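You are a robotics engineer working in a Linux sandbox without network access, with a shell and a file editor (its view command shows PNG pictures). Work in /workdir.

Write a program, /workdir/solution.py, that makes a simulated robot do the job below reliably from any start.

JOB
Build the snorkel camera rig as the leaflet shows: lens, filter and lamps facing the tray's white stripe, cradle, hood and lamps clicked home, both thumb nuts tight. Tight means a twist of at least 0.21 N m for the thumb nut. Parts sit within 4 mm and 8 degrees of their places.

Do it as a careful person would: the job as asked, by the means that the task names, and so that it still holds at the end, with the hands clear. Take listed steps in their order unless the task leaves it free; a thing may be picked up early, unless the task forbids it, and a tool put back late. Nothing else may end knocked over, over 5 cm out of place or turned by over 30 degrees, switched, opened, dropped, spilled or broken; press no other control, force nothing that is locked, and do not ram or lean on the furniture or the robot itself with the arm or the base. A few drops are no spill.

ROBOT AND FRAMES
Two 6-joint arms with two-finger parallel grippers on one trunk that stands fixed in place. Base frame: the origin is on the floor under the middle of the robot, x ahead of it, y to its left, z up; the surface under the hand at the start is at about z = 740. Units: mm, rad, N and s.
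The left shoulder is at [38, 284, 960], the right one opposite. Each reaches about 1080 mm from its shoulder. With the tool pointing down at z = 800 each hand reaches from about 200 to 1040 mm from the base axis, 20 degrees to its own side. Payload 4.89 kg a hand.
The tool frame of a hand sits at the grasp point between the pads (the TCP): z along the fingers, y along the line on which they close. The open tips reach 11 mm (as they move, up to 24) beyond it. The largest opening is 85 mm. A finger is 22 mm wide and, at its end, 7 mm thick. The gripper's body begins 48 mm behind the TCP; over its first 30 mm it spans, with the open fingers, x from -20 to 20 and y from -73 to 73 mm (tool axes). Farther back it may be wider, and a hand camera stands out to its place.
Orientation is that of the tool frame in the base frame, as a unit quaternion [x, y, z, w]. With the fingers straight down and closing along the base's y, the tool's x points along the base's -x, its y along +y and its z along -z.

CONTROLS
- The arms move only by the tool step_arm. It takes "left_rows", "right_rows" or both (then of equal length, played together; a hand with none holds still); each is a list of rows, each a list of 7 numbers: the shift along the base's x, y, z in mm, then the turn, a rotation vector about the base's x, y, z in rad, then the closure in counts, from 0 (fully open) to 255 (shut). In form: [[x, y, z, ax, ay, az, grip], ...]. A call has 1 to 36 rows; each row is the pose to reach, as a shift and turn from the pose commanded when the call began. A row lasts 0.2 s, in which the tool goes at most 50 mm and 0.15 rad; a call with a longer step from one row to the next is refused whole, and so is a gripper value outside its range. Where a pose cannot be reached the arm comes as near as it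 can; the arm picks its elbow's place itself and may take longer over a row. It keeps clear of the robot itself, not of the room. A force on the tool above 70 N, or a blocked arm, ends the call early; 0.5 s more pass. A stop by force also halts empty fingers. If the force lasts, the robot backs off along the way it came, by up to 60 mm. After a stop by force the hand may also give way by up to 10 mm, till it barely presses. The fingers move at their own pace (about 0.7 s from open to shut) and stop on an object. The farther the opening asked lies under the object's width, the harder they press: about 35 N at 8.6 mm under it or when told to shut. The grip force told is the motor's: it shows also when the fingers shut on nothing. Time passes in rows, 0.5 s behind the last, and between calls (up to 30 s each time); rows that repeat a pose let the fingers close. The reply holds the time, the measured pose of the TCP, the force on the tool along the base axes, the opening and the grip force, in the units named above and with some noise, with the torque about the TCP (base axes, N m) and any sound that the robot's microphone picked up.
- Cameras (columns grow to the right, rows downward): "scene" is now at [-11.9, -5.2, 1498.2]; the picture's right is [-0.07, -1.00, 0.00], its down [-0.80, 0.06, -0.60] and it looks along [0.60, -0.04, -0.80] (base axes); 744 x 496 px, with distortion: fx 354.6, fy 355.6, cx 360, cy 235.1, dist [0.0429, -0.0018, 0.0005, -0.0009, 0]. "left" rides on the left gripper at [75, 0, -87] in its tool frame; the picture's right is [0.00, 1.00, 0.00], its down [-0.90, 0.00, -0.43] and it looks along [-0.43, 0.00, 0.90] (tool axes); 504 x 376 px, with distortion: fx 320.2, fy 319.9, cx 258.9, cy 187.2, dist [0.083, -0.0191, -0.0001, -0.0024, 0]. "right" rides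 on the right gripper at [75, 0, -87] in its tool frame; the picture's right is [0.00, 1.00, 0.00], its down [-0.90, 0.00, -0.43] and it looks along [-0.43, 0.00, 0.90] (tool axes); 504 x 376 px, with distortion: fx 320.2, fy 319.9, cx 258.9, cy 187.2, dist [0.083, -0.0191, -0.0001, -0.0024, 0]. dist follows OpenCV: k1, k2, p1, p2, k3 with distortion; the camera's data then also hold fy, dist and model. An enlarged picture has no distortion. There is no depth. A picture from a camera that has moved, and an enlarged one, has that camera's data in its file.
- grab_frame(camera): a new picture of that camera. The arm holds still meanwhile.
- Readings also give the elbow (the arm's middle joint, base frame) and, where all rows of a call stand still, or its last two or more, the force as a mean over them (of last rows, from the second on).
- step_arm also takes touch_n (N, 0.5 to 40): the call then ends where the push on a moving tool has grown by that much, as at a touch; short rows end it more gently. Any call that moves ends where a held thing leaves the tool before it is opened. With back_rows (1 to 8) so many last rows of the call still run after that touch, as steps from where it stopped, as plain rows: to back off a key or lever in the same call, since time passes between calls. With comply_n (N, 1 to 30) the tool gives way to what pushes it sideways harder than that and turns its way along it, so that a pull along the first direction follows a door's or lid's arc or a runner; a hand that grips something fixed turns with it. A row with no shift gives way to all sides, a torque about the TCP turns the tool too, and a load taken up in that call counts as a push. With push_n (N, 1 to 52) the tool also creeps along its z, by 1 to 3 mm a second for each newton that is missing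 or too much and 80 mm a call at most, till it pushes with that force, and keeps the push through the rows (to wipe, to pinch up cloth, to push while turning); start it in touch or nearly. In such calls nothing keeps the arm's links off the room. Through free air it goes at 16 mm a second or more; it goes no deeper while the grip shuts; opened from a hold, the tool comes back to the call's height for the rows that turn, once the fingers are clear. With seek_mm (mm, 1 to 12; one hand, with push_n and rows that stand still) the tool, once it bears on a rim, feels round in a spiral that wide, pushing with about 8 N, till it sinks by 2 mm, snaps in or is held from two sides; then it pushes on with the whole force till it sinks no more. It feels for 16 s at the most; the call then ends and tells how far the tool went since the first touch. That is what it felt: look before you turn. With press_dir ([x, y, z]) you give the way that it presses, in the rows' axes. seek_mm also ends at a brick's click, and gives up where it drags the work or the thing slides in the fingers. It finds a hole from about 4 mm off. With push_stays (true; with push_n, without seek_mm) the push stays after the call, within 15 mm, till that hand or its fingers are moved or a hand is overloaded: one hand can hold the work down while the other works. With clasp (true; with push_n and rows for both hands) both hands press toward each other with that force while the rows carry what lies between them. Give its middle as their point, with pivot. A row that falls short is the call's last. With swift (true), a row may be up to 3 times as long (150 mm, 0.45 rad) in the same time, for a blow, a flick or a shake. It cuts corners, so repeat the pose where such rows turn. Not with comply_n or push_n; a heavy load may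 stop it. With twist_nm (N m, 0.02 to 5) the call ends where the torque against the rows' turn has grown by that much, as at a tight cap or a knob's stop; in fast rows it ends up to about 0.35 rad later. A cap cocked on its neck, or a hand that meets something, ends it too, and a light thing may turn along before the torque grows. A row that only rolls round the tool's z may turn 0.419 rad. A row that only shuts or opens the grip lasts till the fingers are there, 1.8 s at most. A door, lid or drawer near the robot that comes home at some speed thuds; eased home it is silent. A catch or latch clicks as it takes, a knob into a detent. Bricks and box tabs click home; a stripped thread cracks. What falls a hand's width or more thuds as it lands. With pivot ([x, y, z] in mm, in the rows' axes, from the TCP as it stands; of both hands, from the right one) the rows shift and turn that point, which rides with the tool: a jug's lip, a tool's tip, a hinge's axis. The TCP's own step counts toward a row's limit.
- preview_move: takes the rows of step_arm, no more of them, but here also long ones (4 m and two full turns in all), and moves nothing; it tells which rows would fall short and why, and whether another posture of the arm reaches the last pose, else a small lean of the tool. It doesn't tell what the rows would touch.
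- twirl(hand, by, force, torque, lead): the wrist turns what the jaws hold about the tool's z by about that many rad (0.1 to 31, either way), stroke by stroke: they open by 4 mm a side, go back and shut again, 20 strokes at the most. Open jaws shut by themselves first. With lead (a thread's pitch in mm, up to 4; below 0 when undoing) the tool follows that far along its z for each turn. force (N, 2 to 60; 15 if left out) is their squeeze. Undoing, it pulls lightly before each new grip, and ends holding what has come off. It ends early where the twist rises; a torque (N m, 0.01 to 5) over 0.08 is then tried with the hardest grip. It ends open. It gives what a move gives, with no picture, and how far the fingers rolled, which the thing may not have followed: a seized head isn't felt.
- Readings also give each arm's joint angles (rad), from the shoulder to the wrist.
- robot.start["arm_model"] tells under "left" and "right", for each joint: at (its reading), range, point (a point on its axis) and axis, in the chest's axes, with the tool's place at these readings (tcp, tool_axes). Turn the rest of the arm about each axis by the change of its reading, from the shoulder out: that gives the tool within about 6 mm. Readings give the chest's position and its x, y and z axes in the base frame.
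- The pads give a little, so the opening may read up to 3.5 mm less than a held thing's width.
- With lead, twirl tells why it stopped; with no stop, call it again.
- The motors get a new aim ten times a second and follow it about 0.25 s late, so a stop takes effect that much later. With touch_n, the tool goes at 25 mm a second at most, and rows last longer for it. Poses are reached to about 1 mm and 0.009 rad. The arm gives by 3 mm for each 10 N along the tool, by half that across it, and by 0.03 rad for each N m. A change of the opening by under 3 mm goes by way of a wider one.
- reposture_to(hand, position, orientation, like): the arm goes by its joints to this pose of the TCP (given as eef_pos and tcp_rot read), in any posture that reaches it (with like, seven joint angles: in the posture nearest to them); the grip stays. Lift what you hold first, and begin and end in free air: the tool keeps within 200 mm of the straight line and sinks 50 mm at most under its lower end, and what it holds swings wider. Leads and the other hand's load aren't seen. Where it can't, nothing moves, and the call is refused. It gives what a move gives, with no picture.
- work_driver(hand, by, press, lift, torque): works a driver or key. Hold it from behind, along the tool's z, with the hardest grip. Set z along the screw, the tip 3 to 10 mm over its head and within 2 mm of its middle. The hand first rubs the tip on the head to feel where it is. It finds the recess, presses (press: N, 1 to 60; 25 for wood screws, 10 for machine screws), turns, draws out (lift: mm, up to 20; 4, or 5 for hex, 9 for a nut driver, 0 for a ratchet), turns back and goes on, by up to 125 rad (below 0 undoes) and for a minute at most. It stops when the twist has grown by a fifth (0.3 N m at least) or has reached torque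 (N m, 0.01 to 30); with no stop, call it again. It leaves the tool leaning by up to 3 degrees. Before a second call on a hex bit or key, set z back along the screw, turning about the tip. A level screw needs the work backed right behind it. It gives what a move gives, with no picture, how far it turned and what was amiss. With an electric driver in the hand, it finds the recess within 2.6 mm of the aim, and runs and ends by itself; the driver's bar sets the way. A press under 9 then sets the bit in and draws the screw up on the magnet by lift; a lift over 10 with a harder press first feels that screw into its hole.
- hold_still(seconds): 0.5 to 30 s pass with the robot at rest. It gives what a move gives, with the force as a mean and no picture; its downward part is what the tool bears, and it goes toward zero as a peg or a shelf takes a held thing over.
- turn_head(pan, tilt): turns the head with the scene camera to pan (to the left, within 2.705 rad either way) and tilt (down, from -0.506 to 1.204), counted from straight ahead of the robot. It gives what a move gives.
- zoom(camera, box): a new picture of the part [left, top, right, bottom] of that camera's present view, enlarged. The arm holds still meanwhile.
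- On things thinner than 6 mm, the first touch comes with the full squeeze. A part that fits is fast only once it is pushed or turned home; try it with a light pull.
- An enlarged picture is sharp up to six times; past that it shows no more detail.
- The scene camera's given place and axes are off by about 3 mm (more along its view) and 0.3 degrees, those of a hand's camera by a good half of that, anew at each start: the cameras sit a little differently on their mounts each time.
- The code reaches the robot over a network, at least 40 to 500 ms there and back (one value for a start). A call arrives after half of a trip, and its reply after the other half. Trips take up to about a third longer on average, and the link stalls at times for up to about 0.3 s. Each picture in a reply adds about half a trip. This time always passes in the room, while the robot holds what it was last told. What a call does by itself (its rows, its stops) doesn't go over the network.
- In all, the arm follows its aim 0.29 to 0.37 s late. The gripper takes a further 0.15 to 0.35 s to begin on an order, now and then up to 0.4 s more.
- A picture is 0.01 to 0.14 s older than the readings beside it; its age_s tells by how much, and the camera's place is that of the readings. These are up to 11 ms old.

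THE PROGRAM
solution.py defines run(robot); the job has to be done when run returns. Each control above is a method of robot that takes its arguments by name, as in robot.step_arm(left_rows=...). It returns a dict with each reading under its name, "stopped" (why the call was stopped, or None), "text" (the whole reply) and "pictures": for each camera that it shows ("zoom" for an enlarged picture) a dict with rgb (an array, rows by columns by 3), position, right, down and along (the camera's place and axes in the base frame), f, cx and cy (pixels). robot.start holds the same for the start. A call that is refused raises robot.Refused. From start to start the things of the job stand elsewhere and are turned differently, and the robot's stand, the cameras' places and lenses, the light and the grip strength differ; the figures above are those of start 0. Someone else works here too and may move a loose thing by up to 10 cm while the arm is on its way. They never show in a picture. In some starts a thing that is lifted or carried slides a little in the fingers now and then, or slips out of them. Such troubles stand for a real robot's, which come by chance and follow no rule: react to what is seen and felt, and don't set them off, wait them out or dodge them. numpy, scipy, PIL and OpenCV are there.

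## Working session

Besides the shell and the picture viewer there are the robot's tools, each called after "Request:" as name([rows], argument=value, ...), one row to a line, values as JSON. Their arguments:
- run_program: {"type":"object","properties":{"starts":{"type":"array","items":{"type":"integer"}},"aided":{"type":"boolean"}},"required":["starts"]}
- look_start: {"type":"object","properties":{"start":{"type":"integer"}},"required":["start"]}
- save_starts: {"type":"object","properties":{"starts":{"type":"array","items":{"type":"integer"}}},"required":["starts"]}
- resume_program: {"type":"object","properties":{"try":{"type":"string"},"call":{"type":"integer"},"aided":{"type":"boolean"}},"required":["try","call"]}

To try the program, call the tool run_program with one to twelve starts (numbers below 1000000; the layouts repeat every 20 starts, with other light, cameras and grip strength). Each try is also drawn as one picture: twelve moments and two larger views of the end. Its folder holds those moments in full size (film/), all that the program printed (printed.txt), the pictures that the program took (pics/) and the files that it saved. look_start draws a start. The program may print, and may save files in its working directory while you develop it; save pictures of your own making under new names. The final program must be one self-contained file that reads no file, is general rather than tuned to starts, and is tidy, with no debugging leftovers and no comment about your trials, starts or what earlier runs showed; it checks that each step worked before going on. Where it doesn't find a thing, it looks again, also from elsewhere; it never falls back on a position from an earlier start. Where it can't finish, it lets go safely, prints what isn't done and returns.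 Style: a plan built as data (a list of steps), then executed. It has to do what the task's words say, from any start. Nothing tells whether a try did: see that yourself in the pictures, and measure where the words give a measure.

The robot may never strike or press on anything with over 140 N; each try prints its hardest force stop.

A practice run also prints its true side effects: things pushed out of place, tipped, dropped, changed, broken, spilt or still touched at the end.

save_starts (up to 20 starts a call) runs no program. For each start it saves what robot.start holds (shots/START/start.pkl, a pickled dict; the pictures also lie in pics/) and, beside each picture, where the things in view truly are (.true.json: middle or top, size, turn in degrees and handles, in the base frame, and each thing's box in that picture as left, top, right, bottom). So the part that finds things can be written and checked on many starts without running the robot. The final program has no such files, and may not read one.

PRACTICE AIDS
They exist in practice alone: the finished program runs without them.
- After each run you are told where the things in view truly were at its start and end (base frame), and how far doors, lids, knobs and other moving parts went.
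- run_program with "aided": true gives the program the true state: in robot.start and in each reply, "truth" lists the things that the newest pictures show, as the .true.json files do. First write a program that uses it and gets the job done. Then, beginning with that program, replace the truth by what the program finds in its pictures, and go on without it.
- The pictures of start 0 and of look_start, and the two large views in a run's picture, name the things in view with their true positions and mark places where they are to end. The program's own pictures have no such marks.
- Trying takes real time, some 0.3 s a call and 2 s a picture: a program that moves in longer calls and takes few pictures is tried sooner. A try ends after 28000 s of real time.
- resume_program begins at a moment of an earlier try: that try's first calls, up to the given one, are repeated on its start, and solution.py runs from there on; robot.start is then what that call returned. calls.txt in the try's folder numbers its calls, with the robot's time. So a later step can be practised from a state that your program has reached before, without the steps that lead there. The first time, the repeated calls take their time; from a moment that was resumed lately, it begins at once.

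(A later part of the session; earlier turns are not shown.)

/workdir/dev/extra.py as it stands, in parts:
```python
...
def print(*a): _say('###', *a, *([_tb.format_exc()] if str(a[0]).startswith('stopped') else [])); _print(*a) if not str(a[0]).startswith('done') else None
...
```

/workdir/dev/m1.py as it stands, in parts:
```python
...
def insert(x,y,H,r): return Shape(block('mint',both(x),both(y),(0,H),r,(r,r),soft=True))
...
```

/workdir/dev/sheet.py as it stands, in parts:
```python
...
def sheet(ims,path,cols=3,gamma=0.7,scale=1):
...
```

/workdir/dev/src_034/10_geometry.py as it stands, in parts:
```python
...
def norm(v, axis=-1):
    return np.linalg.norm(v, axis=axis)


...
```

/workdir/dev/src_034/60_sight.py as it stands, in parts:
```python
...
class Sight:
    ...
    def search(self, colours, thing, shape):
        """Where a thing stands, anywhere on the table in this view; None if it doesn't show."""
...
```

Request:
run_program(starts=[121,122,124,125,127,129,130,131,132,133,136,139], aided=true)

```text
start 121: the program ran to its end; ended at 1201 s after 510 calls; force stops 0; side effects: none; picture: runs/035_start121/film.png
truly, at the start (base frame, mm): camera tray middle [698.0, 128.0, 822.0], turned 80.0 degrees; snorkel camera middle [839.0, 426.0, 761.0], turned -147.0 degrees; anti-fog insert middle [739.0, 445.0, 766.0], turned -101.0 degrees; dive filter middle [701.0, 452.0, 775.0], turned -101.0 degrees; bridge bar middle [811.0, 53.0, 745.0], turned -94.0 degrees; trim weight middle [575.0, 120.0, 746.0], turned 105.0 degrees; hand grip middle [677.0, -182.0, 776.0], turned -162.0 degrees; foam float middle [478.0, 92.0, 754.0], turned -55.0 degrees; trim weight middle [739.0, -232.0, 746.0], turned -22.0 degrees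; hand grip middle [877.0, -233.0, 776.0], turned -36.0 degrees; foam float middle [594.0, -407.0, 754.0], turned 49.0 degrees; housing cradle middle [462.0, 232.0, 752.0], turned -143.0 degrees; housing hood middle [599.0, 461.0, 771.0], turned 87.0 degrees; thumb nut middle [631.0, -237.0, 747.0], turned 177.0 degrees; dive lamp middle [794.0, -359.0, 761.0], turned 113.0 degrees; thumb nut middle [709.0, -99.0, 747.0], turned -121.0 degrees
truly, at the end (base frame, mm): camera tray middle [698.0, 127.0, 822.0], turned 79.0 degrees; snorkel camera middle [697.0, 121.0, 785.0], turned 79.0 degrees; anti-fog insert middle [704.0, 159.0, 784.0], turned 79.0 degrees; dive filter middle [723.0, 117.0, 799.0], turned 80.0 degrees; bridge bar middle [698.0, 127.0, 843.0], turned 79.0 degrees; trim weight middle [720.0, 243.0, 760.0], turned 167.0 degrees; hand grip middle [720.0, 242.0, 802.0], turned -142.0 degrees; foam float middle [720.0, 243.0, 862.0], turned 53.0 degrees; trim weight middle [676.0, 11.0, 760.0], turned -62.0 degrees; hand grip middle [676.0, 10.0, 802.0], turned -2.0 degrees; foam float middle [677.0, 11.0, 862.0], turned 144.0 degrees; housing cradle middle [698.0, 127.0, 766.0], turned 79.0 degrees; housing hood middle [702.0, 126.0, 795.0], turned 80.0 degrees; thumb nut middle [677.0, 11.0, 883.0], turned 172.0 degrees; dive lamp middle [679.0, 11.0, 917.0], turned 79.0 degrees; thumb nut middle [720.0, 243.0, 883.0], turned -146.0 degrees
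cradle: the cradle has moved

start 122: the program ran to its end; ended at 1225 s after 477 calls; force stops 0; side effects: none; picture: runs/035_start122/film.png
truly, at the start (base frame, mm): camera tray middle [590.0, 135.0, 822.0], turned -99.0 degrees; snorkel camera middle [824.0, 305.0, 761.0], turned -80.0 degrees; anti-fog insert middle [787.0, 421.0, 766.0], turned -70.0 degrees; dive filter middle [751.0, 408.0, 775.0], turned -70.0 degrees; bridge bar middle [709.0, 147.0, 745.0], turned 82.0 degrees; trim weight middle [568.0, -153.0, 746.0], turned -103.0 degrees; hand grip middle [476.0, 60.0, 776.0], turned 12.0 degrees; foam float middle [633.0, -297.0, 754.0], turned 142.0 degrees; trim weight middle [506.0, -76.0, 746.0], turned -75.0 degrees; hand grip middle [575.0, -59.0, 776.0], turned -76.0 degrees; foam float middle [734.0, -85.0, 754.0], turned 67.0 degrees; housing cradle middle [591.0, 415.0, 752.0], turned -130.0 degrees; housing hood middle [404.0, 363.0, 771.0], turned 32.0 degrees; thumb nut middle [528.0, -304.0, 747.0], turned 160.0 degrees; dive lamp middle [835.0, -261.0, 761.0], turned 74.0 degrees; thumb nut middle [391.0, -135.0, 747.0], turned 100.0 degrees
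truly, at the end (base frame, mm): camera tray middle [590.0, 135.0, 822.0], turned -99.0 degrees; snorkel camera middle [591.0, 142.0, 785.0], turned -99.0 degrees; anti-fog insert middle [584.0, 103.0, 784.0], turned -99.0 degrees; dive filter middle [565.0, 145.0, 799.0], turned -99.0 degrees; bridge bar middle [590.0, 136.0, 843.0], turned 80.0 degrees; trim weight middle [571.0, 18.0, 760.0], turned -127.0 degrees; hand grip middle [571.0, 18.0, 802.0], turned -14.0 degrees; foam float middle [571.0, 19.0, 862.0], turned -137.0 degrees; trim weight middle [609.0, 252.0, 760.0], turned -55.0 degrees; hand grip middle [608.0, 252.0, 802.0], turned -55.0 degrees; foam float middle [609.0, 251.0, 862.0], turned 148.0 degrees; housing cradle middle [590.0, 135.0, 766.0], turned -99.0 degrees; housing hood middle [586.0, 136.0, 795.0], turned -99.0 degrees; thumb nut middle [571.0, 19.0, 883.0], turned 175.0 degrees; dive lamp middle [569.0, 19.0, 917.0], turned -99.0 degrees; thumb nut middle [609.0, 252.0, 883.0], turned 105.0 degrees

start 124: the program ran to its end; ended at 1173 s after 492 calls; force stops 0; side effects: none; picture: runs/035_start124/film.png
truly, at the start (base frame, mm): camera tray middle [719.0, 60.0, 822.0], turned -90.0 degrees; snorkel camera middle [977.0, 338.0, 761.0], turned -91.0 degrees; anti-fog insert middle [903.0, 365.0, 766.0], turned -84.0 degrees; dive filter middle [865.0, 362.0, 775.0], turned -84.0 degrees; bridge bar middle [828.0, -22.0, 745.0], turned -85.0 degrees; trim weight middle [703.0, -147.0, 746.0], turned 121.0 degrees; hand grip middle [894.0, 77.0, 776.0], turned 91.0 degrees; foam float middle [616.0, -24.0, 754.0], turned 74.0 degrees; trim weight middle [806.0, -327.0, 746.0], turned 72.0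 degrees; hand grip middle [569.0, -129.0, 776.0], turned -64.0 degrees; foam float middle [676.0, -282.0, 754.0], turned 138.0 degrees; housing cradle middle [758.0, 316.0, 752.0], turned -103.0 degrees; housing hood middle [655.0, 460.0, 771.0], turned -156.0 degrees; thumb nut middle [878.0, -372.0, 747.0], turned 106.0 degrees; dive lamp middle [652.0, -365.0, 761.0], turned 175.0 degrees; thumb nut middle [596.0, -214.0, 747.0], turned -154.0 degrees
truly, at the end (base frame, mm): camera tray middle [719.0, 60.0, 822.0], turned -90.0 degrees; snorkel camera middle [718.0, 67.0, 785.0], turned -90.0 degrees; anti-fog insert middle [719.0, 27.0, 784.0], turned -90.0 degrees; dive filter middle [692.0, 66.0, 799.0], turned -89.0 degrees; bridge bar middle [718.0, 59.0, 843.0], turned -90.0 degrees; trim weight middle [719.0, 178.0, 760.0], turned 131.0 degrees; hand grip middle [718.0, -58.0, 802.0], turned 125.0 degrees; foam float middle [719.0, 177.0, 862.0], turned 13.0 degrees; trim weight middle [718.0, -58.0, 760.0], turned 34.0 degrees; hand grip middle [719.0, 178.0, 802.0], turned -32.0 degrees; foam float middle [719.0, -58.0, 862.0], turned -178.0 degrees; housing cradle middle [719.0, 60.0, 766.0], turned -90.0 degrees; housing hood middle [715.0, 60.0, 795.0], turned -89.0 degrees; thumb nut middle [719.0, -58.0, 883.0], turned 96.0 degrees; dive lamp middle [717.0, -58.0, 917.0], turned -91.0 degrees; thumb nut middle [719.0, 178.0, 883.0], turned -150.0 degrees
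insert: the insert is no longer in the left hand
hood: the hood has moved

start 125: the program ran to its end; ended at 1094 s after 441 calls; force stops 0; side effects: none; picture: runs/035_start125/film.png
truly, at the start (base frame, mm): camera tray middle [589.0, -29.0, 822.0], turned 165.0 degrees; snorkel camera middle [836.0, 156.0, 761.0], turned 130.0 degrees; anti-fog insert middle [742.0, 268.0, 766.0], turned -120.0 degrees; dive filter middle [709.0, 287.0, 775.0], turned -120.0 degrees; bridge bar middle [800.0, -98.0, 745.0], turned 93.0 degrees; trim weight middle [705.0, -546.0, 746.0], turned 7.0 degrees; hand grip middle [773.0, -498.0, 776.0], turned -30.0 degrees; foam float middle [892.0, -270.0, 754.0], turned -169.0 degrees; trim weight middle [910.0, -402.0, 746.0], turned 129.0 degrees; hand grip middle [657.0, -158.0, 776.0], turned -7.0 degrees; foam float middle [790.0, -313.0, 754.0], turned 119.0 degrees; housing cradle middle [552.0, 142.0, 752.0], turned 134.0 degrees; housing hood middle [597.0, 389.0, 771.0], turned -42.0 degrees; thumb nut middle [727.0, -211.0, 747.0], turned 70.0 degrees; dive lamp middle [571.0, -236.0, 761.0], turned 120.0 degrees; thumb nut middle [660.0, -289.0, 747.0], turned 93.0 degrees
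truly, at the end (base frame, mm): camera tray middle [589.0, -28.0, 822.0], turned 165.0 degrees; snorkel camera middle [595.0, -31.0, 785.0], turned 165.0 degrees; anti-fog insert middle [557.0, -20.0, 784.0], turned 165.0 degrees; dive filter middle [601.0, -4.0, 799.0], turned 165.0 degrees; bridge bar middle [588.0, -28.0, 843.0], turned -15.0 degrees; trim weight middle [703.0, -60.0, 760.0], turned 92.0 degrees; hand grip middle [474.0, 3.0, 802.0], turned 59.0 degrees; foam float middle [474.0, 3.0, 862.0], turned 130.0 degrees; trim weight middle [475.0, 3.0, 760.0], turned -173.0 degrees; hand grip middle [702.0, -60.0, 802.0], turned 12.0 degrees; foam float middle [703.0, -60.0, 862.0], turned 102.0 degrees; housing cradle middle [589.0, -28.0, 766.0], turned 165.0 degrees; housing hood middle [590.0, -25.0, 795.0], turned 165.0 degrees; thumb nut middle [475.0, 3.0, 883.0], turned 63.0 degrees; dive lamp middle [703.0, -57.0, 917.0], turned 165.0 degrees; thumb nut middle [702.0, -59.0, 883.0], turned 87.0 degrees
hood: the hood is no longer in the left hand

start 127: the program ran to its end; ended at 1130 s after 476 calls; force stops 0; side effects: none; picture: runs/035_start127/film.png
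truly, at the start (base frame, mm): camera tray middle [548.0, -54.0, 822.0], turned 9.0 degrees; snorkel camera middle [407.0, 172.0, 761.0], turned -158.0 degrees; anti-fog insert middle [709.0, 316.0, 766.0], turned -83.0 degrees; dive filter middle [671.0, 311.0, 775.0], turned -83.0 degrees; bridge bar middle [806.0, 30.0, 745.0], turned -99.0 degrees; trim weight middle [436.0, -195.0, 746.0], turned -158.0 degrees; hand grip middle [513.0, -239.0, 776.0], turned -16.0 degrees; foam float middle [597.0, -200.0, 754.0], turned -169.0 degrees; trim weight middle [749.0, -256.0, 746.0], turned -62.0 degrees; hand grip middle [874.0, -306.0, 776.0], turned -61.0 degrees; foam float middle [697.0, -375.0, 754.0], turned -101.0 degrees; housing cradle middle [597.0, 82.0, 752.0], turned -62.0 degrees; housing hood middle [560.0, 298.0, 771.0], turned -15.0 degrees; thumb nut middle [660.0, -202.0, 747.0], turned 170.0 degrees; dive lamp middle [777.0, -457.0, 761.0], turned 80.0 degrees; thumb nut middle [685.0, -257.0, 747.0], turned 141.0 degrees
truly, at the end (base frame, mm): camera tray middle [546.0, -53.0, 822.0], turned 10.0 degrees; snorkel camera middle [540.0, -53.0, 785.0], turned 9.0 degrees; anti-fog insert middle [577.0, -46.0, 784.0], turned 10.0 degrees; dive filter middle [545.0, -80.0, 799.0], turned 10.0 degrees; bridge bar middle [546.0, -52.0, 843.0], turned -170.0 degrees; trim weight middle [430.0, -72.0, 760.0], turned 152.0 degrees; hand grip middle [429.0, -72.0, 802.0], turned -119.0 degrees; foam float middle [429.0, -72.0, 862.0], turned -160.0 degrees; trim weight middle [662.0, -33.0, 760.0], turned 11.0 degrees; hand grip middle [662.0, -33.0, 802.0], turned -21.0 degrees; foam float middle [663.0, -33.0, 862.0], turned -76.0 degrees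; housing cradle middle [546.0, -53.0, 766.0], turned 10.0 degrees; housing hood middle [547.0, -56.0, 795.0], turned 10.0 degrees; thumb nut middle [430.0, -72.0, 883.0], turned 177.0 degrees; dive lamp middle [663.0, -35.0, 917.0], turned 9.0 degrees; thumb nut middle [663.0, -33.0, 883.0], turned -179.0 degrees
cradle: the cradle has moved

start 129: the program ran to its end; ended at 1204 s after 496 calls; force stops 0; side effects: none; picture: runs/035_start129/film.png
truly, at the start (base frame, mm): camera tray middle [487.0, 13.0, 822.0], turned 68.0 degrees; snorkel camera middle [685.0, 259.0, 761.0], turned 112.0 degrees; anti-fog insert middle [772.0, 377.0, 766.0], turned -74.0 degrees; dive filter middle [735.0, 367.0, 775.0], turned -74.0 degrees; bridge bar middle [732.0, -15.0, 745.0], turned -89.0 degrees; trim weight middle [664.0, -54.0, 746.0], turned 107.0 degrees; hand grip middle [776.0, -207.0, 776.0], turned -162.0 degrees; foam float middle [646.0, 42.0, 754.0], turned -102.0 degrees; trim weight middle [541.0, -336.0, 746.0], turned 59.0 degrees; hand grip middle [726.0, -292.0, 776.0], turned -59.0 degrees; foam float middle [511.0, -208.0, 754.0], turned -14.0 degrees; housing cradle middle [644.0, 142.0, 752.0], turned 8.0 degrees; housing hood middle [428.0, 322.0, 771.0], turned 97.0 degrees; thumb nut middle [850.0, -352.0, 747.0], turned -72.0 degrees; dive lamp middle [640.0, -138.0, 761.0], turned 20.0 degrees; thumb nut middle [662.0, -454.0, 747.0], turned -75.0 degrees
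truly, at the end (base frame, mm): camera tray middle [483.0, 15.0, 822.0], turned 67.0 degrees; snorkel camera middle [481.0, 10.0, 785.0], turned 66.0 degrees; anti-fog insert middle [494.0, 45.0, 784.0], turned 67.0 degrees; dive filter middle [504.0, 0.0, 799.0], turned 67.0 degrees; bridge bar middle [482.0, 15.0, 843.0], turned -113.0 degrees; trim weight middle [528.0, 124.0, 760.0], turned 144.0 degrees; hand grip middle [438.0, -93.0, 802.0], turned -48.0 degrees; foam float middle [528.0, 124.0, 862.0], turned -67.0 degrees; trim weight middle [438.0, -93.0, 760.0], turned -160.0 degrees; hand grip middle [528.0, 125.0, 802.0], turned -11.0 degrees; foam float middle [437.0, -93.0, 862.0], turned 38.0 degrees; housing cradle middle [483.0, 15.0, 766.0], turned 67.0 degrees; housing hood middle [486.0, 14.0, 795.0], turned 67.0 degrees; thumb nut middle [528.0, 124.0, 883.0], turned -62.0 degrees; dive lamp middle [439.0, -94.0, 917.0], turned 68.0 degrees; thumb nut middle [437.0, -94.0, 883.0], turned -49.0 degrees
camera: the camera has moved

start 130: the program ran to its end; ended at 1345 s after 504 calls; force stops 0; side effects: none; picture: runs/035_start130/film.png
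truly, at the start (base frame, mm): camera tray middle [554.0, 37.0, 822.0], turned -4.0 degrees; snorkel camera middle [829.0, 375.0, 761.0], turned -92.0 degrees; anti-fog insert middle [717.0, 288.0, 766.0], turned -88.0 degrees; dive filter middle [679.0, 286.0, 775.0], turned -88.0 degrees; bridge bar middle [735.0, -177.0, 745.0], turned 83.0 degrees; trim weight middle [993.0, -243.0, 746.0], turned 43.0 degrees; hand grip middle [457.0, -377.0, 776.0], turned 32.0 degrees; foam float middle [590.0, -390.0, 754.0], turned 33.0 degrees; trim weight middle [496.0, -507.0, 746.0], turned -24.0 degrees; hand grip middle [613.0, -72.0, 776.0], turned 91.0 degrees; housing cradle middle [534.0, 156.0, 752.0], turned -165.0 degrees; housing hood middle [522.0, 313.0, 771.0], turned 100.0 degrees; thumb nut middle [558.0, -114.0, 747.0], turned 81.0 degrees; dive lamp middle [773.0, -482.0, 761.0], turned 16.0 degrees; thumb nut middle [585.0, -173.0, 747.0], turned 118.0 degrees; dive lamp middle [723.0, 134.0, 761.0], turned 37.0 degrees
truly, at the end (base frame, mm): camera tray middle [553.0, 37.0, 822.0], turned -4.0 degrees; snorkel camera middle [547.0, 39.0, 785.0], turned -4.0 degrees; anti-fog insert middle [586.0, 35.0, 784.0], turned -5.0 degrees; dive filter middle [545.0, 12.0, 799.0], turned -4.0 degrees; bridge bar middle [554.0, 37.0, 843.0], turned -4.0 degrees; trim weight middle [671.0, 29.0, 760.0], turned 85.0 degrees; hand grip middle [671.0, 28.0, 802.0], turned 87.0 degrees; foam float middle [436.0, 46.0, 862.0], turned 41.0 degrees; trim weight middle [436.0, 46.0, 760.0], turned 18.0 degrees; hand grip middle [435.0, 46.0, 802.0], turned 158.0 degrees; foam float middle [671.0, 28.0, 862.0], turned 90.0 degrees; housing cradle middle [553.0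, 37.0, 766.0], turned -4.0 degrees; housing hood middle [553.0, 34.0, 795.0], turned -4.0 degrees; thumb nut middle [671.0, 29.0, 883.0], turned 67.0 degrees; dive lamp middle [671.0, 27.0, 917.0], turned -5.0 degrees; thumb nut middle [436.0, 46.0, 883.0], turned 125.0 degrees
weight: the weight is no longer in the right hand
grip: the grip is no longer in the left hand
float: the float has moved

start 131: the program ran to its end; ended at 1164 s after 479 calls; force stops 0; side effects: none; picture: runs/035_start131/film.png
truly, at the start (base frame, mm): camera tray middle [579.0, -53.0, 822.0], turned -76.0 degrees; snorkel camera middle [735.0, 77.0, 761.0], turned 76.0 degrees; anti-fog insert middle [735.0, 240.0, 766.0], turned -65.0 degrees; dive filter middle [700.0, 224.0, 775.0], turned -65.0 degrees; bridge bar middle [823.0, -137.0, 745.0], turned 83.0 degrees; trim weight middle [568.0, -305.0, 746.0], turned -38.0 degrees; hand grip middle [904.0, -279.0, 776.0], turned -60.0 degrees; foam float middle [788.0, -366.0, 754.0], turned -70.0 degrees; trim weight middle [717.0, -192.0, 746.0], turned -47.0 degrees; hand grip middle [756.0, -7.0, 776.0], turned 177.0 degrees; foam float middle [545.0, -418.0, 754.0], turned 168.0 degrees; housing cradle middle [541.0, 381.0, 752.0], turned 117.0 degrees; housing hood middle [538.0, 172.0, 771.0], turned -103.0 degrees; thumb nut middle [684.0, -470.0, 747.0], turned -40.0 degrees; dive lamp middle [762.0, -506.0, 761.0], turned 42.0 degrees; thumb nut middle [691.0, -317.0, 747.0], turned -109.0 degrees
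truly, at the end (base frame, mm): camera tray middle [578.0, -53.0, 822.0], turned -77.0 degrees; snorkel camera middle [577.0, -47.0, 785.0], turned -77.0 degrees; anti-fog insert middle [586.0, -85.0, 784.0], turned -77.0 degrees; dive filter middle [550.0, -53.0, 799.0], turned -76.0 degrees; bridge bar middle [577.0, -54.0, 843.0], turned -77.0 degrees; trim weight middle [551.0, 61.0, 760.0], turned -29.0 degrees; hand grip middle [550.0, 62.0, 802.0], turned -34.0 degrees; foam float middle [605.0, -168.0, 862.0], turned -151.0 degrees; trim weight middle [605.0, -169.0, 760.0], turned -77.0 degrees; hand grip middle [605.0, -168.0, 802.0], turned 174.0 degrees; foam float middle [550.0, 62.0, 862.0], turned -74.0 degrees; housing cradle middle [578.0, -53.0, 766.0], turned -77.0 degrees; housing hood middle [574.0, -54.0, 795.0], turned -77.0 degrees; thumb nut middle [605.0, -168.0, 883.0], turned -32.0 degrees; dive lamp middle [603.0, -169.0, 917.0], turned -77.0 degrees; thumb nut middle [551.0, 62.0, 883.0], turned -104.0 degrees

start 132: the program ran to its end; ended at 1298 s after 521 calls; force stops 0; side effects: none; picture: runs/035_start132/film.png
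truly, at the start (base frame, mm): camera tray middle [505.0, -2.0, 822.0], turned 6.0 degrees; snorkel camera middle [695.0, -66.0, 761.0], turned 87.0 degrees; anti-fog insert middle [673.0, 133.0, 766.0], turned -90.0 degrees; dive filter middle [634.0, 133.0, 775.0], turned -90.0 degrees; bridge bar middle [753.0, 3.0, 745.0], turned 92.0 degrees; trim weight middle [464.0, -401.0, 746.0], turned -12.0 degrees; hand grip middle [476.0, -171.0, 776.0], turned 22.0 degrees; foam float middle [595.0, -185.0, 754.0], turned 4.0 degrees; trim weight middle [688.0, -148.0, 746.0], turned 23.0 degrees; hand grip middle [699.0, -567.0, 776.0], turned 122.0 degrees; foam float middle [730.0, -233.0, 754.0], turned 160.0 degrees; housing cradle middle [455.0, 141.0, 752.0], turned 67.0 degrees; housing hood middle [646.0, 326.0, 771.0], turned 118.0 degrees; thumb nut middle [388.0, -458.0, 747.0], turned 139.0 degrees; dive lamp middle [618.0, -400.0, 761.0], turned -174.0 degrees; thumb nut middle [696.0, -423.0, 747.0], turned 101.0 degrees
truly, at the end (base frame, mm): camera tray middle [504.0, 0.0, 822.0], turned 6.0 degrees; snorkel camera middle [498.0, -2.0, 785.0], turned 6.0 degrees; anti-fog insert middle [536.0, 3.0, 784.0], turned 6.0 degrees; dive filter middle [500.0, -28.0, 799.0], turned 6.0 degrees; bridge bar middle [504.0, -1.0, 843.0], turned 6.0 degrees; trim weight middle [622.0, 12.0, 760.0], turned -23.0 degrees; hand grip middle [386.0, -12.0, 802.0], turned -42.0 degrees; foam float middle [386.0, -12.0, 862.0], turned -3.0 degrees; trim weight middle [386.0, -12.0, 760.0], turned 49.0 degrees; hand grip middle [621.0, 11.0, 802.0], turned -175.0 degrees; foam float middle [621.0, 11.0, 862.0], turned 113.0 degrees; housing cradle middle [504.0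, 0.0, 766.0], turned 6.0 degrees; housing hood middle [505.0, -4.0, 795.0], turned 6.0 degrees; thumb nut middle [387.0, -12.0, 883.0], turned 178.0 degrees; dive lamp middle [387.0, -14.0, 917.0], turned 6.0 degrees; thumb nut middle [622.0, 11.0, 883.0], turned 104.0 degrees
weight: the weight has moved
float: the float is no longer in the right hand

start 133: the program ran to its end; ended at 1318 s after 529 calls; force stops 0; side effects: none; picture: runs/035_start133/film.png
truly, at the start (base frame, mm): camera tray middle [669.0, 10.0, 822.0], turned -90.0 degrees; snorkel camera middle [449.0, 235.0, 761.0], turned 152.0 degrees; anti-fog insert middle [818.0, 282.0, 766.0], turned -101.0 degrees; dive filter middle [781.0, 289.0, 775.0], turned -101.0 degrees; bridge bar middle [819.0, 41.0, 745.0], turned 92.0 degrees; trim weight middle [440.0, -154.0, 746.0], turned 19.0 degrees; hand grip middle [649.0, -202.0, 776.0], turned 154.0 degrees; foam float middle [730.0, -204.0, 754.0], turned 142.0 degrees; trim weight middle [826.0, -238.0, 746.0], turned -35.0 degrees; hand grip middle [702.0, -393.0, 776.0], turned -141.0 degrees; foam float middle [529.0, -30.0, 754.0], turned -177.0 degrees; housing cradle middle [809.0, 407.0, 752.0], turned 170.0 degrees; housing hood middle [606.0, 242.0, 771.0], turned -151.0 degrees; thumb nut middle [816.0, -152.0, 747.0], turned 46.0 degrees; dive lamp middle [965.0, -327.0, 761.0], turned 68.0 degrees; thumb nut middle [529.0, -247.0, 747.0], turned 67.0 degrees
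truly, at the end (base frame, mm): camera tray middle [669.0, 10.0, 822.0], turned -90.0 degrees; snorkel camera middle [668.0, 16.0, 785.0], turned -90.0 degrees; anti-fog insert middle [668.0, -22.0, 784.0], turned -90.0 degrees; dive filter middle [643.0, 16.0, 799.0], turned -89.0 degrees; bridge bar middle [669.0, 10.0, 843.0], turned 90.0 degrees; trim weight middle [669.0, 128.0, 760.0], turned 11.0 degrees; hand grip middle [669.0, -107.0, 802.0], turned 162.0 degrees; foam float middle [670.0, -108.0, 862.0], turned -127.0 degrees; trim weight middle [668.0, -108.0, 760.0], turned -31.0 degrees; hand grip middle [669.0, 128.0, 802.0], turned -86.0 degrees; foam float middle [669.0, 128.0, 862.0], turned 126.0 degrees; housing cradle middle [669.0, 10.0, 766.0], turned -90.0 degrees; housing hood middle [665.0, 10.0, 795.0], turned -90.0 degrees; thumb nut middle [669.0, -108.0, 883.0], turned 31.0 degrees; dive lamp middle [667.0, -108.0, 917.0], turned -90.0 degrees; thumb nut middle [669.0, 128.0, 883.0], turned 73.0 degrees
weight: the weight has moved
nut: the nut is no longer in the right hand
nut: the nut is no longer in the left hand

start 136: the program ran to its end; ended at 1260 s after 455 calls; force stops 0; side effects: none; picture: runs/035_start136/film.png
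truly, at the start (base frame, mm): camera tray middle [669.0, -90.0, 822.0], turned -90.0 degrees; snorkel camera middle [757.0, 153.0, 761.0], turned 169.0 degrees; anti-fog insert middle [783.0, 231.0, 766.0], turned -91.0 degrees; dive filter middle [744.0, 232.0, 775.0], turned -91.0 degrees; bridge bar middle [743.0, -80.0, 745.0], turned -91.0 degrees; trim weight middle [564.0, -67.0, 746.0], turned 142.0 degrees; hand grip middle [778.0, -378.0, 776.0], turned -58.0 degrees; foam float middle [437.0, -356.0, 754.0], turned 117.0 degrees; trim weight middle [818.0, -475.0, 746.0], turned 32.0 degrees; hand grip middle [704.0, -324.0, 776.0], turned 132.0 degrees; foam float middle [660.0, -436.0, 754.0], turned 73.0 degrees; housing cradle middle [616.0, 159.0, 752.0], turned -65.0 degrees; housing hood middle [506.0, 273.0, 771.0], turned 5.0 degrees; thumb nut middle [515.0, -376.0, 747.0], turned -61.0 degrees; dive lamp middle [717.0, -563.0, 761.0], turned 144.0 degrees; thumb nut middle [540.0, -269.0, 747.0], turned 47.0 degrees
truly, at the end (base frame, mm): camera tray middle [669.0, -90.0, 822.0], turned -90.0 degrees; snorkel camera middle [668.0, -83.0, 785.0], turned -90.0 degrees; anti-fog insert middle [667.0, -121.0, 784.0], turned -90.0 degrees; dive filter middle [642.0, -83.0, 799.0], turned -90.0 degrees; bridge bar middle [668.0, -90.0, 843.0], turned -90.0 degrees; trim weight middle [670.0, 28.0, 760.0], turned 79.0 degrees; hand grip middle [668.0, -208.0, 802.0], turned -43.0 degrees; foam float middle [669.0, 29.0, 862.0], turned -137.0 degrees; trim weight middle [668.0, -208.0, 760.0], turned -22.0 degrees; hand grip middle [669.0, 28.0, 802.0], turned 171.0 degrees; foam float middle [669.0, -207.0, 862.0], turned 176.0 degrees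; housing cradle middle [669.0, -90.0, 766.0], turned -90.0 degrees; housing hood middle [665.0, -90.0, 795.0], turned -90.0 degrees; thumb nut middle [669.0, 28.0, 883.0], turned -42.0 degrees; dive lamp middle [667.0, 28.0, 917.0], turned -90.0 degrees; thumb nut middle [668.0, -208.0, 883.0], turned 32.0 degrees

start 139: the program ran to its end; ended at 1244 s after 504 calls; force stops 0; side effects: none; picture: runs/035_start139/film.png
truly, at the start (base frame, mm): camera tray middle [669.0, 60.0, 822.0], turned -90.0 degrees; snorkel camera middle [820.0, 422.0, 761.0], turned -89.0 degrees; anti-fog insert middle [738.0, 329.0, 766.0], turned -119.0 degrees; dive filter middle [705.0, 348.0, 775.0], turned -119.0 degrees; bridge bar middle [811.0, 78.0, 745.0], turned -72.0 degrees; trim weight middle [470.0, -151.0, 746.0], turned 77.0 degrees; hand grip middle [482.0, 44.0, 776.0], turned -121.0 degrees; foam float middle [556.0, 64.0, 754.0], turned 116.0 degrees; trim weight middle [760.0, -416.0, 746.0], turned 38.0 degrees; hand grip middle [493.0, -276.0, 776.0], turned -107.0 degrees; foam float middle [836.0, -302.0, 754.0], turned 61.0 degrees; housing cradle middle [546.0, 183.0, 752.0], turned -58.0 degrees; housing hood middle [544.0, 420.0, 771.0], turned -48.0 degrees; thumb nut middle [732.0, -305.0, 747.0], turned -137.0 degrees; dive lamp middle [766.0, -139.0, 761.0], turned -165.0 degrees; thumb nut middle [541.0, -214.0, 747.0], turned -130.0 degrees
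truly, at the end (base frame, mm): camera tray middle [671.0, 61.0, 822.0], turned -90.0 degrees; snorkel camera middle [670.0, 67.0, 785.0], turned -90.0 degrees; anti-fog insert middle [671.0, 28.0, 784.0], turned -90.0 degrees; dive filter middle [644.0, 67.0, 799.0], turned -90.0 degrees; bridge bar middle [670.0, 61.0, 843.0], turned -90.0 degrees; trim weight middle [670.0, 179.0, 760.0], turned 130.0 degrees; hand grip middle [671.0, -58.0, 802.0], turned -165.0 degrees; foam float middle [670.0, 179.0, 862.0], turned 42.0 degrees; trim weight middle [671.0, -58.0, 760.0], turned 69.0 degrees; hand grip middle [670.0, 179.0, 802.0], turned -62.0 degrees; foam float middle [671.0, -57.0, 862.0], turned 152.0 degrees; housing cradle middle [671.0, 61.0, 766.0], turned -90.0 degrees; housing hood middle [667.0, 61.0, 795.0], turned -90.0 degrees; thumb nut middle [671.0, -57.0, 883.0], turned -151.0 degrees; dive lamp middle [669.0, -57.0, 917.0], turned -90.0 degrees; thumb nut middle [670.0, 179.0, 883.0], turned -123.0 degrees
camera: the camera has moved
```

```bash
cd /workdir && cat > dev/audit.py <<'EOF'
"""audit of debug logs: audit.py 035 ..."""
import sys,re,glob,numpy as np
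for f in sorted(sum([glob.glob('runs/%s*/log.txt'%a) for a in sys.argv[1:]],[])):
    T=open(f).read(); L=[l for l in T.split('\n') if re.match(r'  \d+ \d+s',l)]
    snd=''.join(s[0] for h in re.findall(r"'heard': '([^']*)'",T) for s in h.split(', '))
    F=[(np.linalg.norm(eval(re.search(r'F (\[.*?\])',l)[1])),l.split()[0]) for l in L]
    tw=[];acc=0
    for l in L:
        g=re.search(r"'fingers rolled': ([-\d.]+)",l)
        if g:
            acc+=float(g[1])
            if 'torque asked' in l: tw.append(round(acc)); acc=0
    print(f.split('/')[1],snd,'nuts',tw,'maxF %.0f@%s'%max(F),'done',T.count('### done'),'odd',len(re.findall(r'\?\?',T)),'stop' if 'stopped:' in T else '',re.findall(r'real \d+',T))
EOF
python dev/audit.py 033 035; grep -h -A0 '??' runs/035*/log.txt | cut -c1-90 | sed -E 's/[-0-9.]+/N/g' | sort | uniq -c | sort -rn | head -5; ls runs/035_start121/film; cat dev/sheet.py
```

```text
033_start100 ssss nuts [38, 38] maxF 5@374 done 11 odd 6  ['real 632']
033_start104 ssss nuts [38, 38] maxF 6@421 done 11 odd 6  ['real 748']
033_start108 ssss nuts [38, 38] maxF 11@317 done 11 odd 6  ['real 697']
033_start110 ssss nuts [38, 38] maxF 4@328 done 11 odd 6  ['real 681']
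033_start111 ssss nuts [38, 38] maxF 8@44 done 11 odd 6  ['real 692']
033_start113 ssss nuts [38, 38] maxF 7@355 done 11 odd 6  ['real 706']
033_start114 ssss nuts [38, 38] maxF 5@368 done 11 odd 6  ['real 700']
033_start115 ssss nuts [38, 38] maxF 4@116 done 11 odd 6  ['real 631']
033_start117 ssss nuts [38, 38] maxF 8@394 done 11 odd 6  ['real 750']
033_start118 ssss nuts [38, 38] maxF 7@264 done 11 odd 6  ['real 698']
033_start12 sspsss nuts [38, 38] maxF 9@313 done 11 odd 6  ['real 723']
033_start2 sstss nuts [38, 38] maxF 5@435 done 11 odd 6  ['real 776']
035_start121 ssss nuts [38, 38] maxF 9@60 done 11 odd 6  ['real 724']
035_start122 ssss nuts [38, 38] maxF 10@44 done 11 odd 6  ['real 694']
035_start124 ssss nuts [38, 38] maxF 8@465 done 11 odd 6  ['real 686']
035_start125 ssss nuts [38, 39] maxF 10@136 done 11 odd 6  ['real 655']
035_start127 ssss nuts [38, 38] maxF 8@59 done 11 odd 6  ['real 665']
035_start129 ssss nuts [38, 38] maxF 10@469 done 11 odd 6  ['real 705']
035_start130 ssss nuts [38, 38] maxF 9@499 done 11 odd 6  ['real 751']
035_start131 ssss nuts [38, 38] maxF 10@46 done 11 odd 6  ['real 669']
035_start132 sstss nuts [38, 38] maxF 11@218 done 11 odd 6  ['real 762']
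035_start133 ssss nuts [39, 38] maxF 10@524 done 11 odd 6  ['real 719']
035_start136 ssss nuts [38, 38] maxF 9@450 done 11 odd 6  ['real 694']
035_start139 ssss nuts [38, 38] maxF 9@499 done 11 odd 6  ['real 736']
     72    ?? ['fingers rolled: N', 'strokes: N']
     71 N
00_0s.png
01_54s.png
02_94s.png
03_123s.png
04_175s.png
05_251s.png
06_349s.png
07_488s.png
08_673s.png
09_865s.png
10_1078s.png
11_1201s.png
import numpy as np
from PIL import Image
def sheet(ims,path,cols=3,gamma=0.7,scale=1):
    h=max(i.shape[0] for i in ims); w=max(i.shape[1] for i in ims)
    rows=(len(ims)+cols-1)//cols
    W=np.zeros((rows*h,cols*w,3),np.uint8)
    for k,i in enumerate(ims):
        W[k//cols*h:k//cols*h+i.shape[0],k%cols*w:k%cols*w+i.shape[1]]=(255*(i/255.)**gamma).astype(np.uint8)
    im=Image.fromarray(W)
    if scale!=1: im=im.resize((int(im.width*scale),int(im.height*scale)),Image.LANCZOS)
    im.save(path)
```

View /workdir/runs/035_start130/film.png

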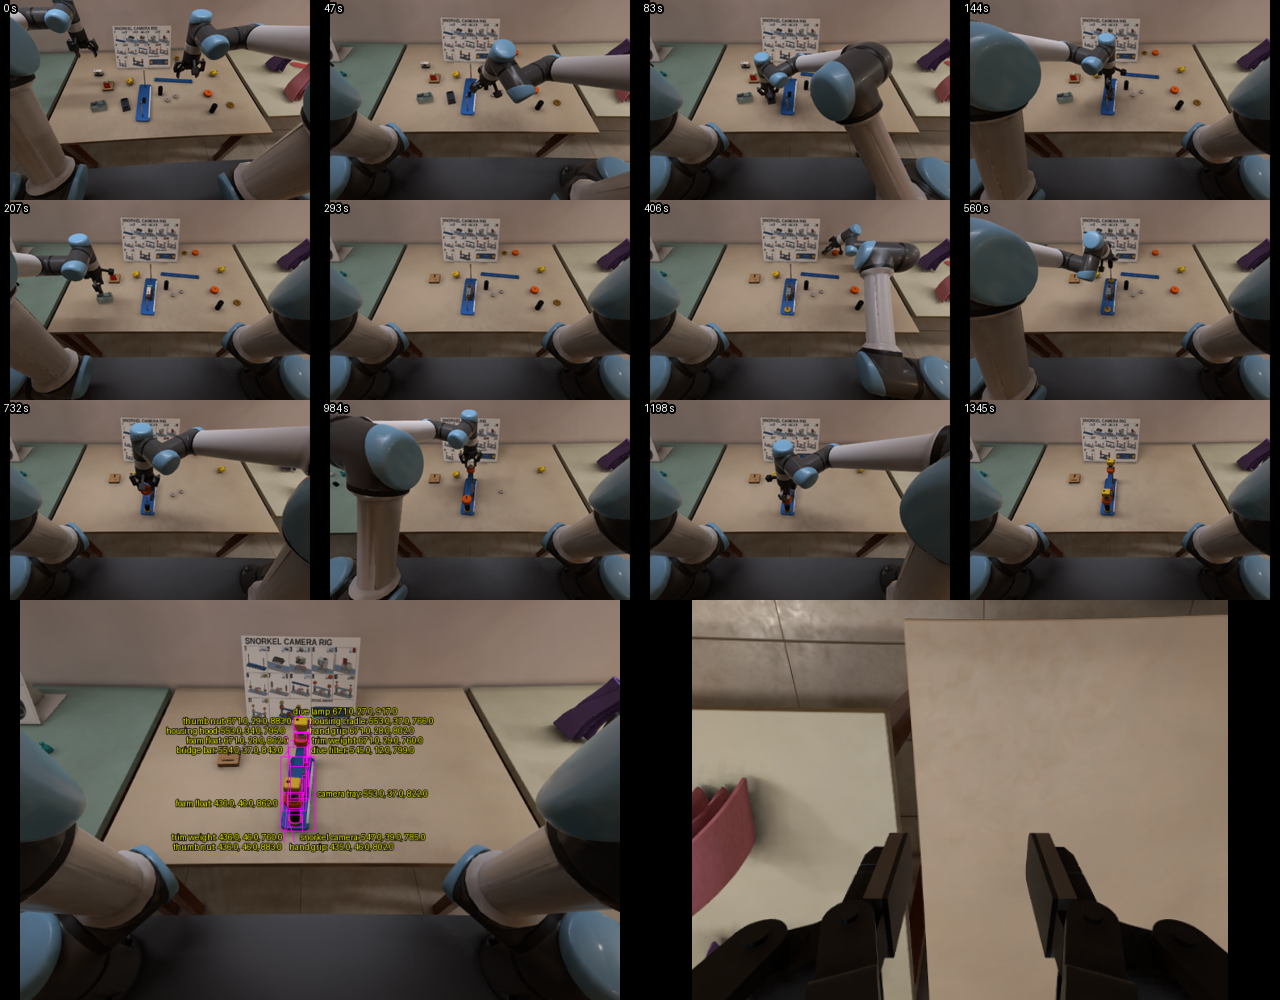

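```bash
cd /workdir && cat > dev/last.py <<'EOF'
"""sheet of the last picture of each try: last.py 035"""
import sys,glob,numpy as np,cv2; sys.path.insert(0,'dev')
import sheet
from PIL import Image
ims=[]
for d in sorted(glob.glob('runs/%s*'%sys.argv[1])):
    f=sorted(glob.glob(d+'/pics/*_zoom.png'),key=lambda f:int(f.split('/')[-1].split('_')[0]))[-1]
    im=np.array(Image.open(f).convert('RGB').resize((480,360),Image.LANCZOS)); cv2.putText(im,d.split('start')[1],(5,22),0,.7,(255,255,255),2); ims.append(im)
sheet.sheet(ims,'pics/last.png',4,.75)
EOF
python dev/last.py 035; tail -3 runs/035_start130/calls.txt | cut -c1-300; grep -c snap runs/035_start130/calls.txt
```

```text
502 1340.3 s step_arm
503 1340.6 s zoom
504 1345.2 s step_arm
0
```

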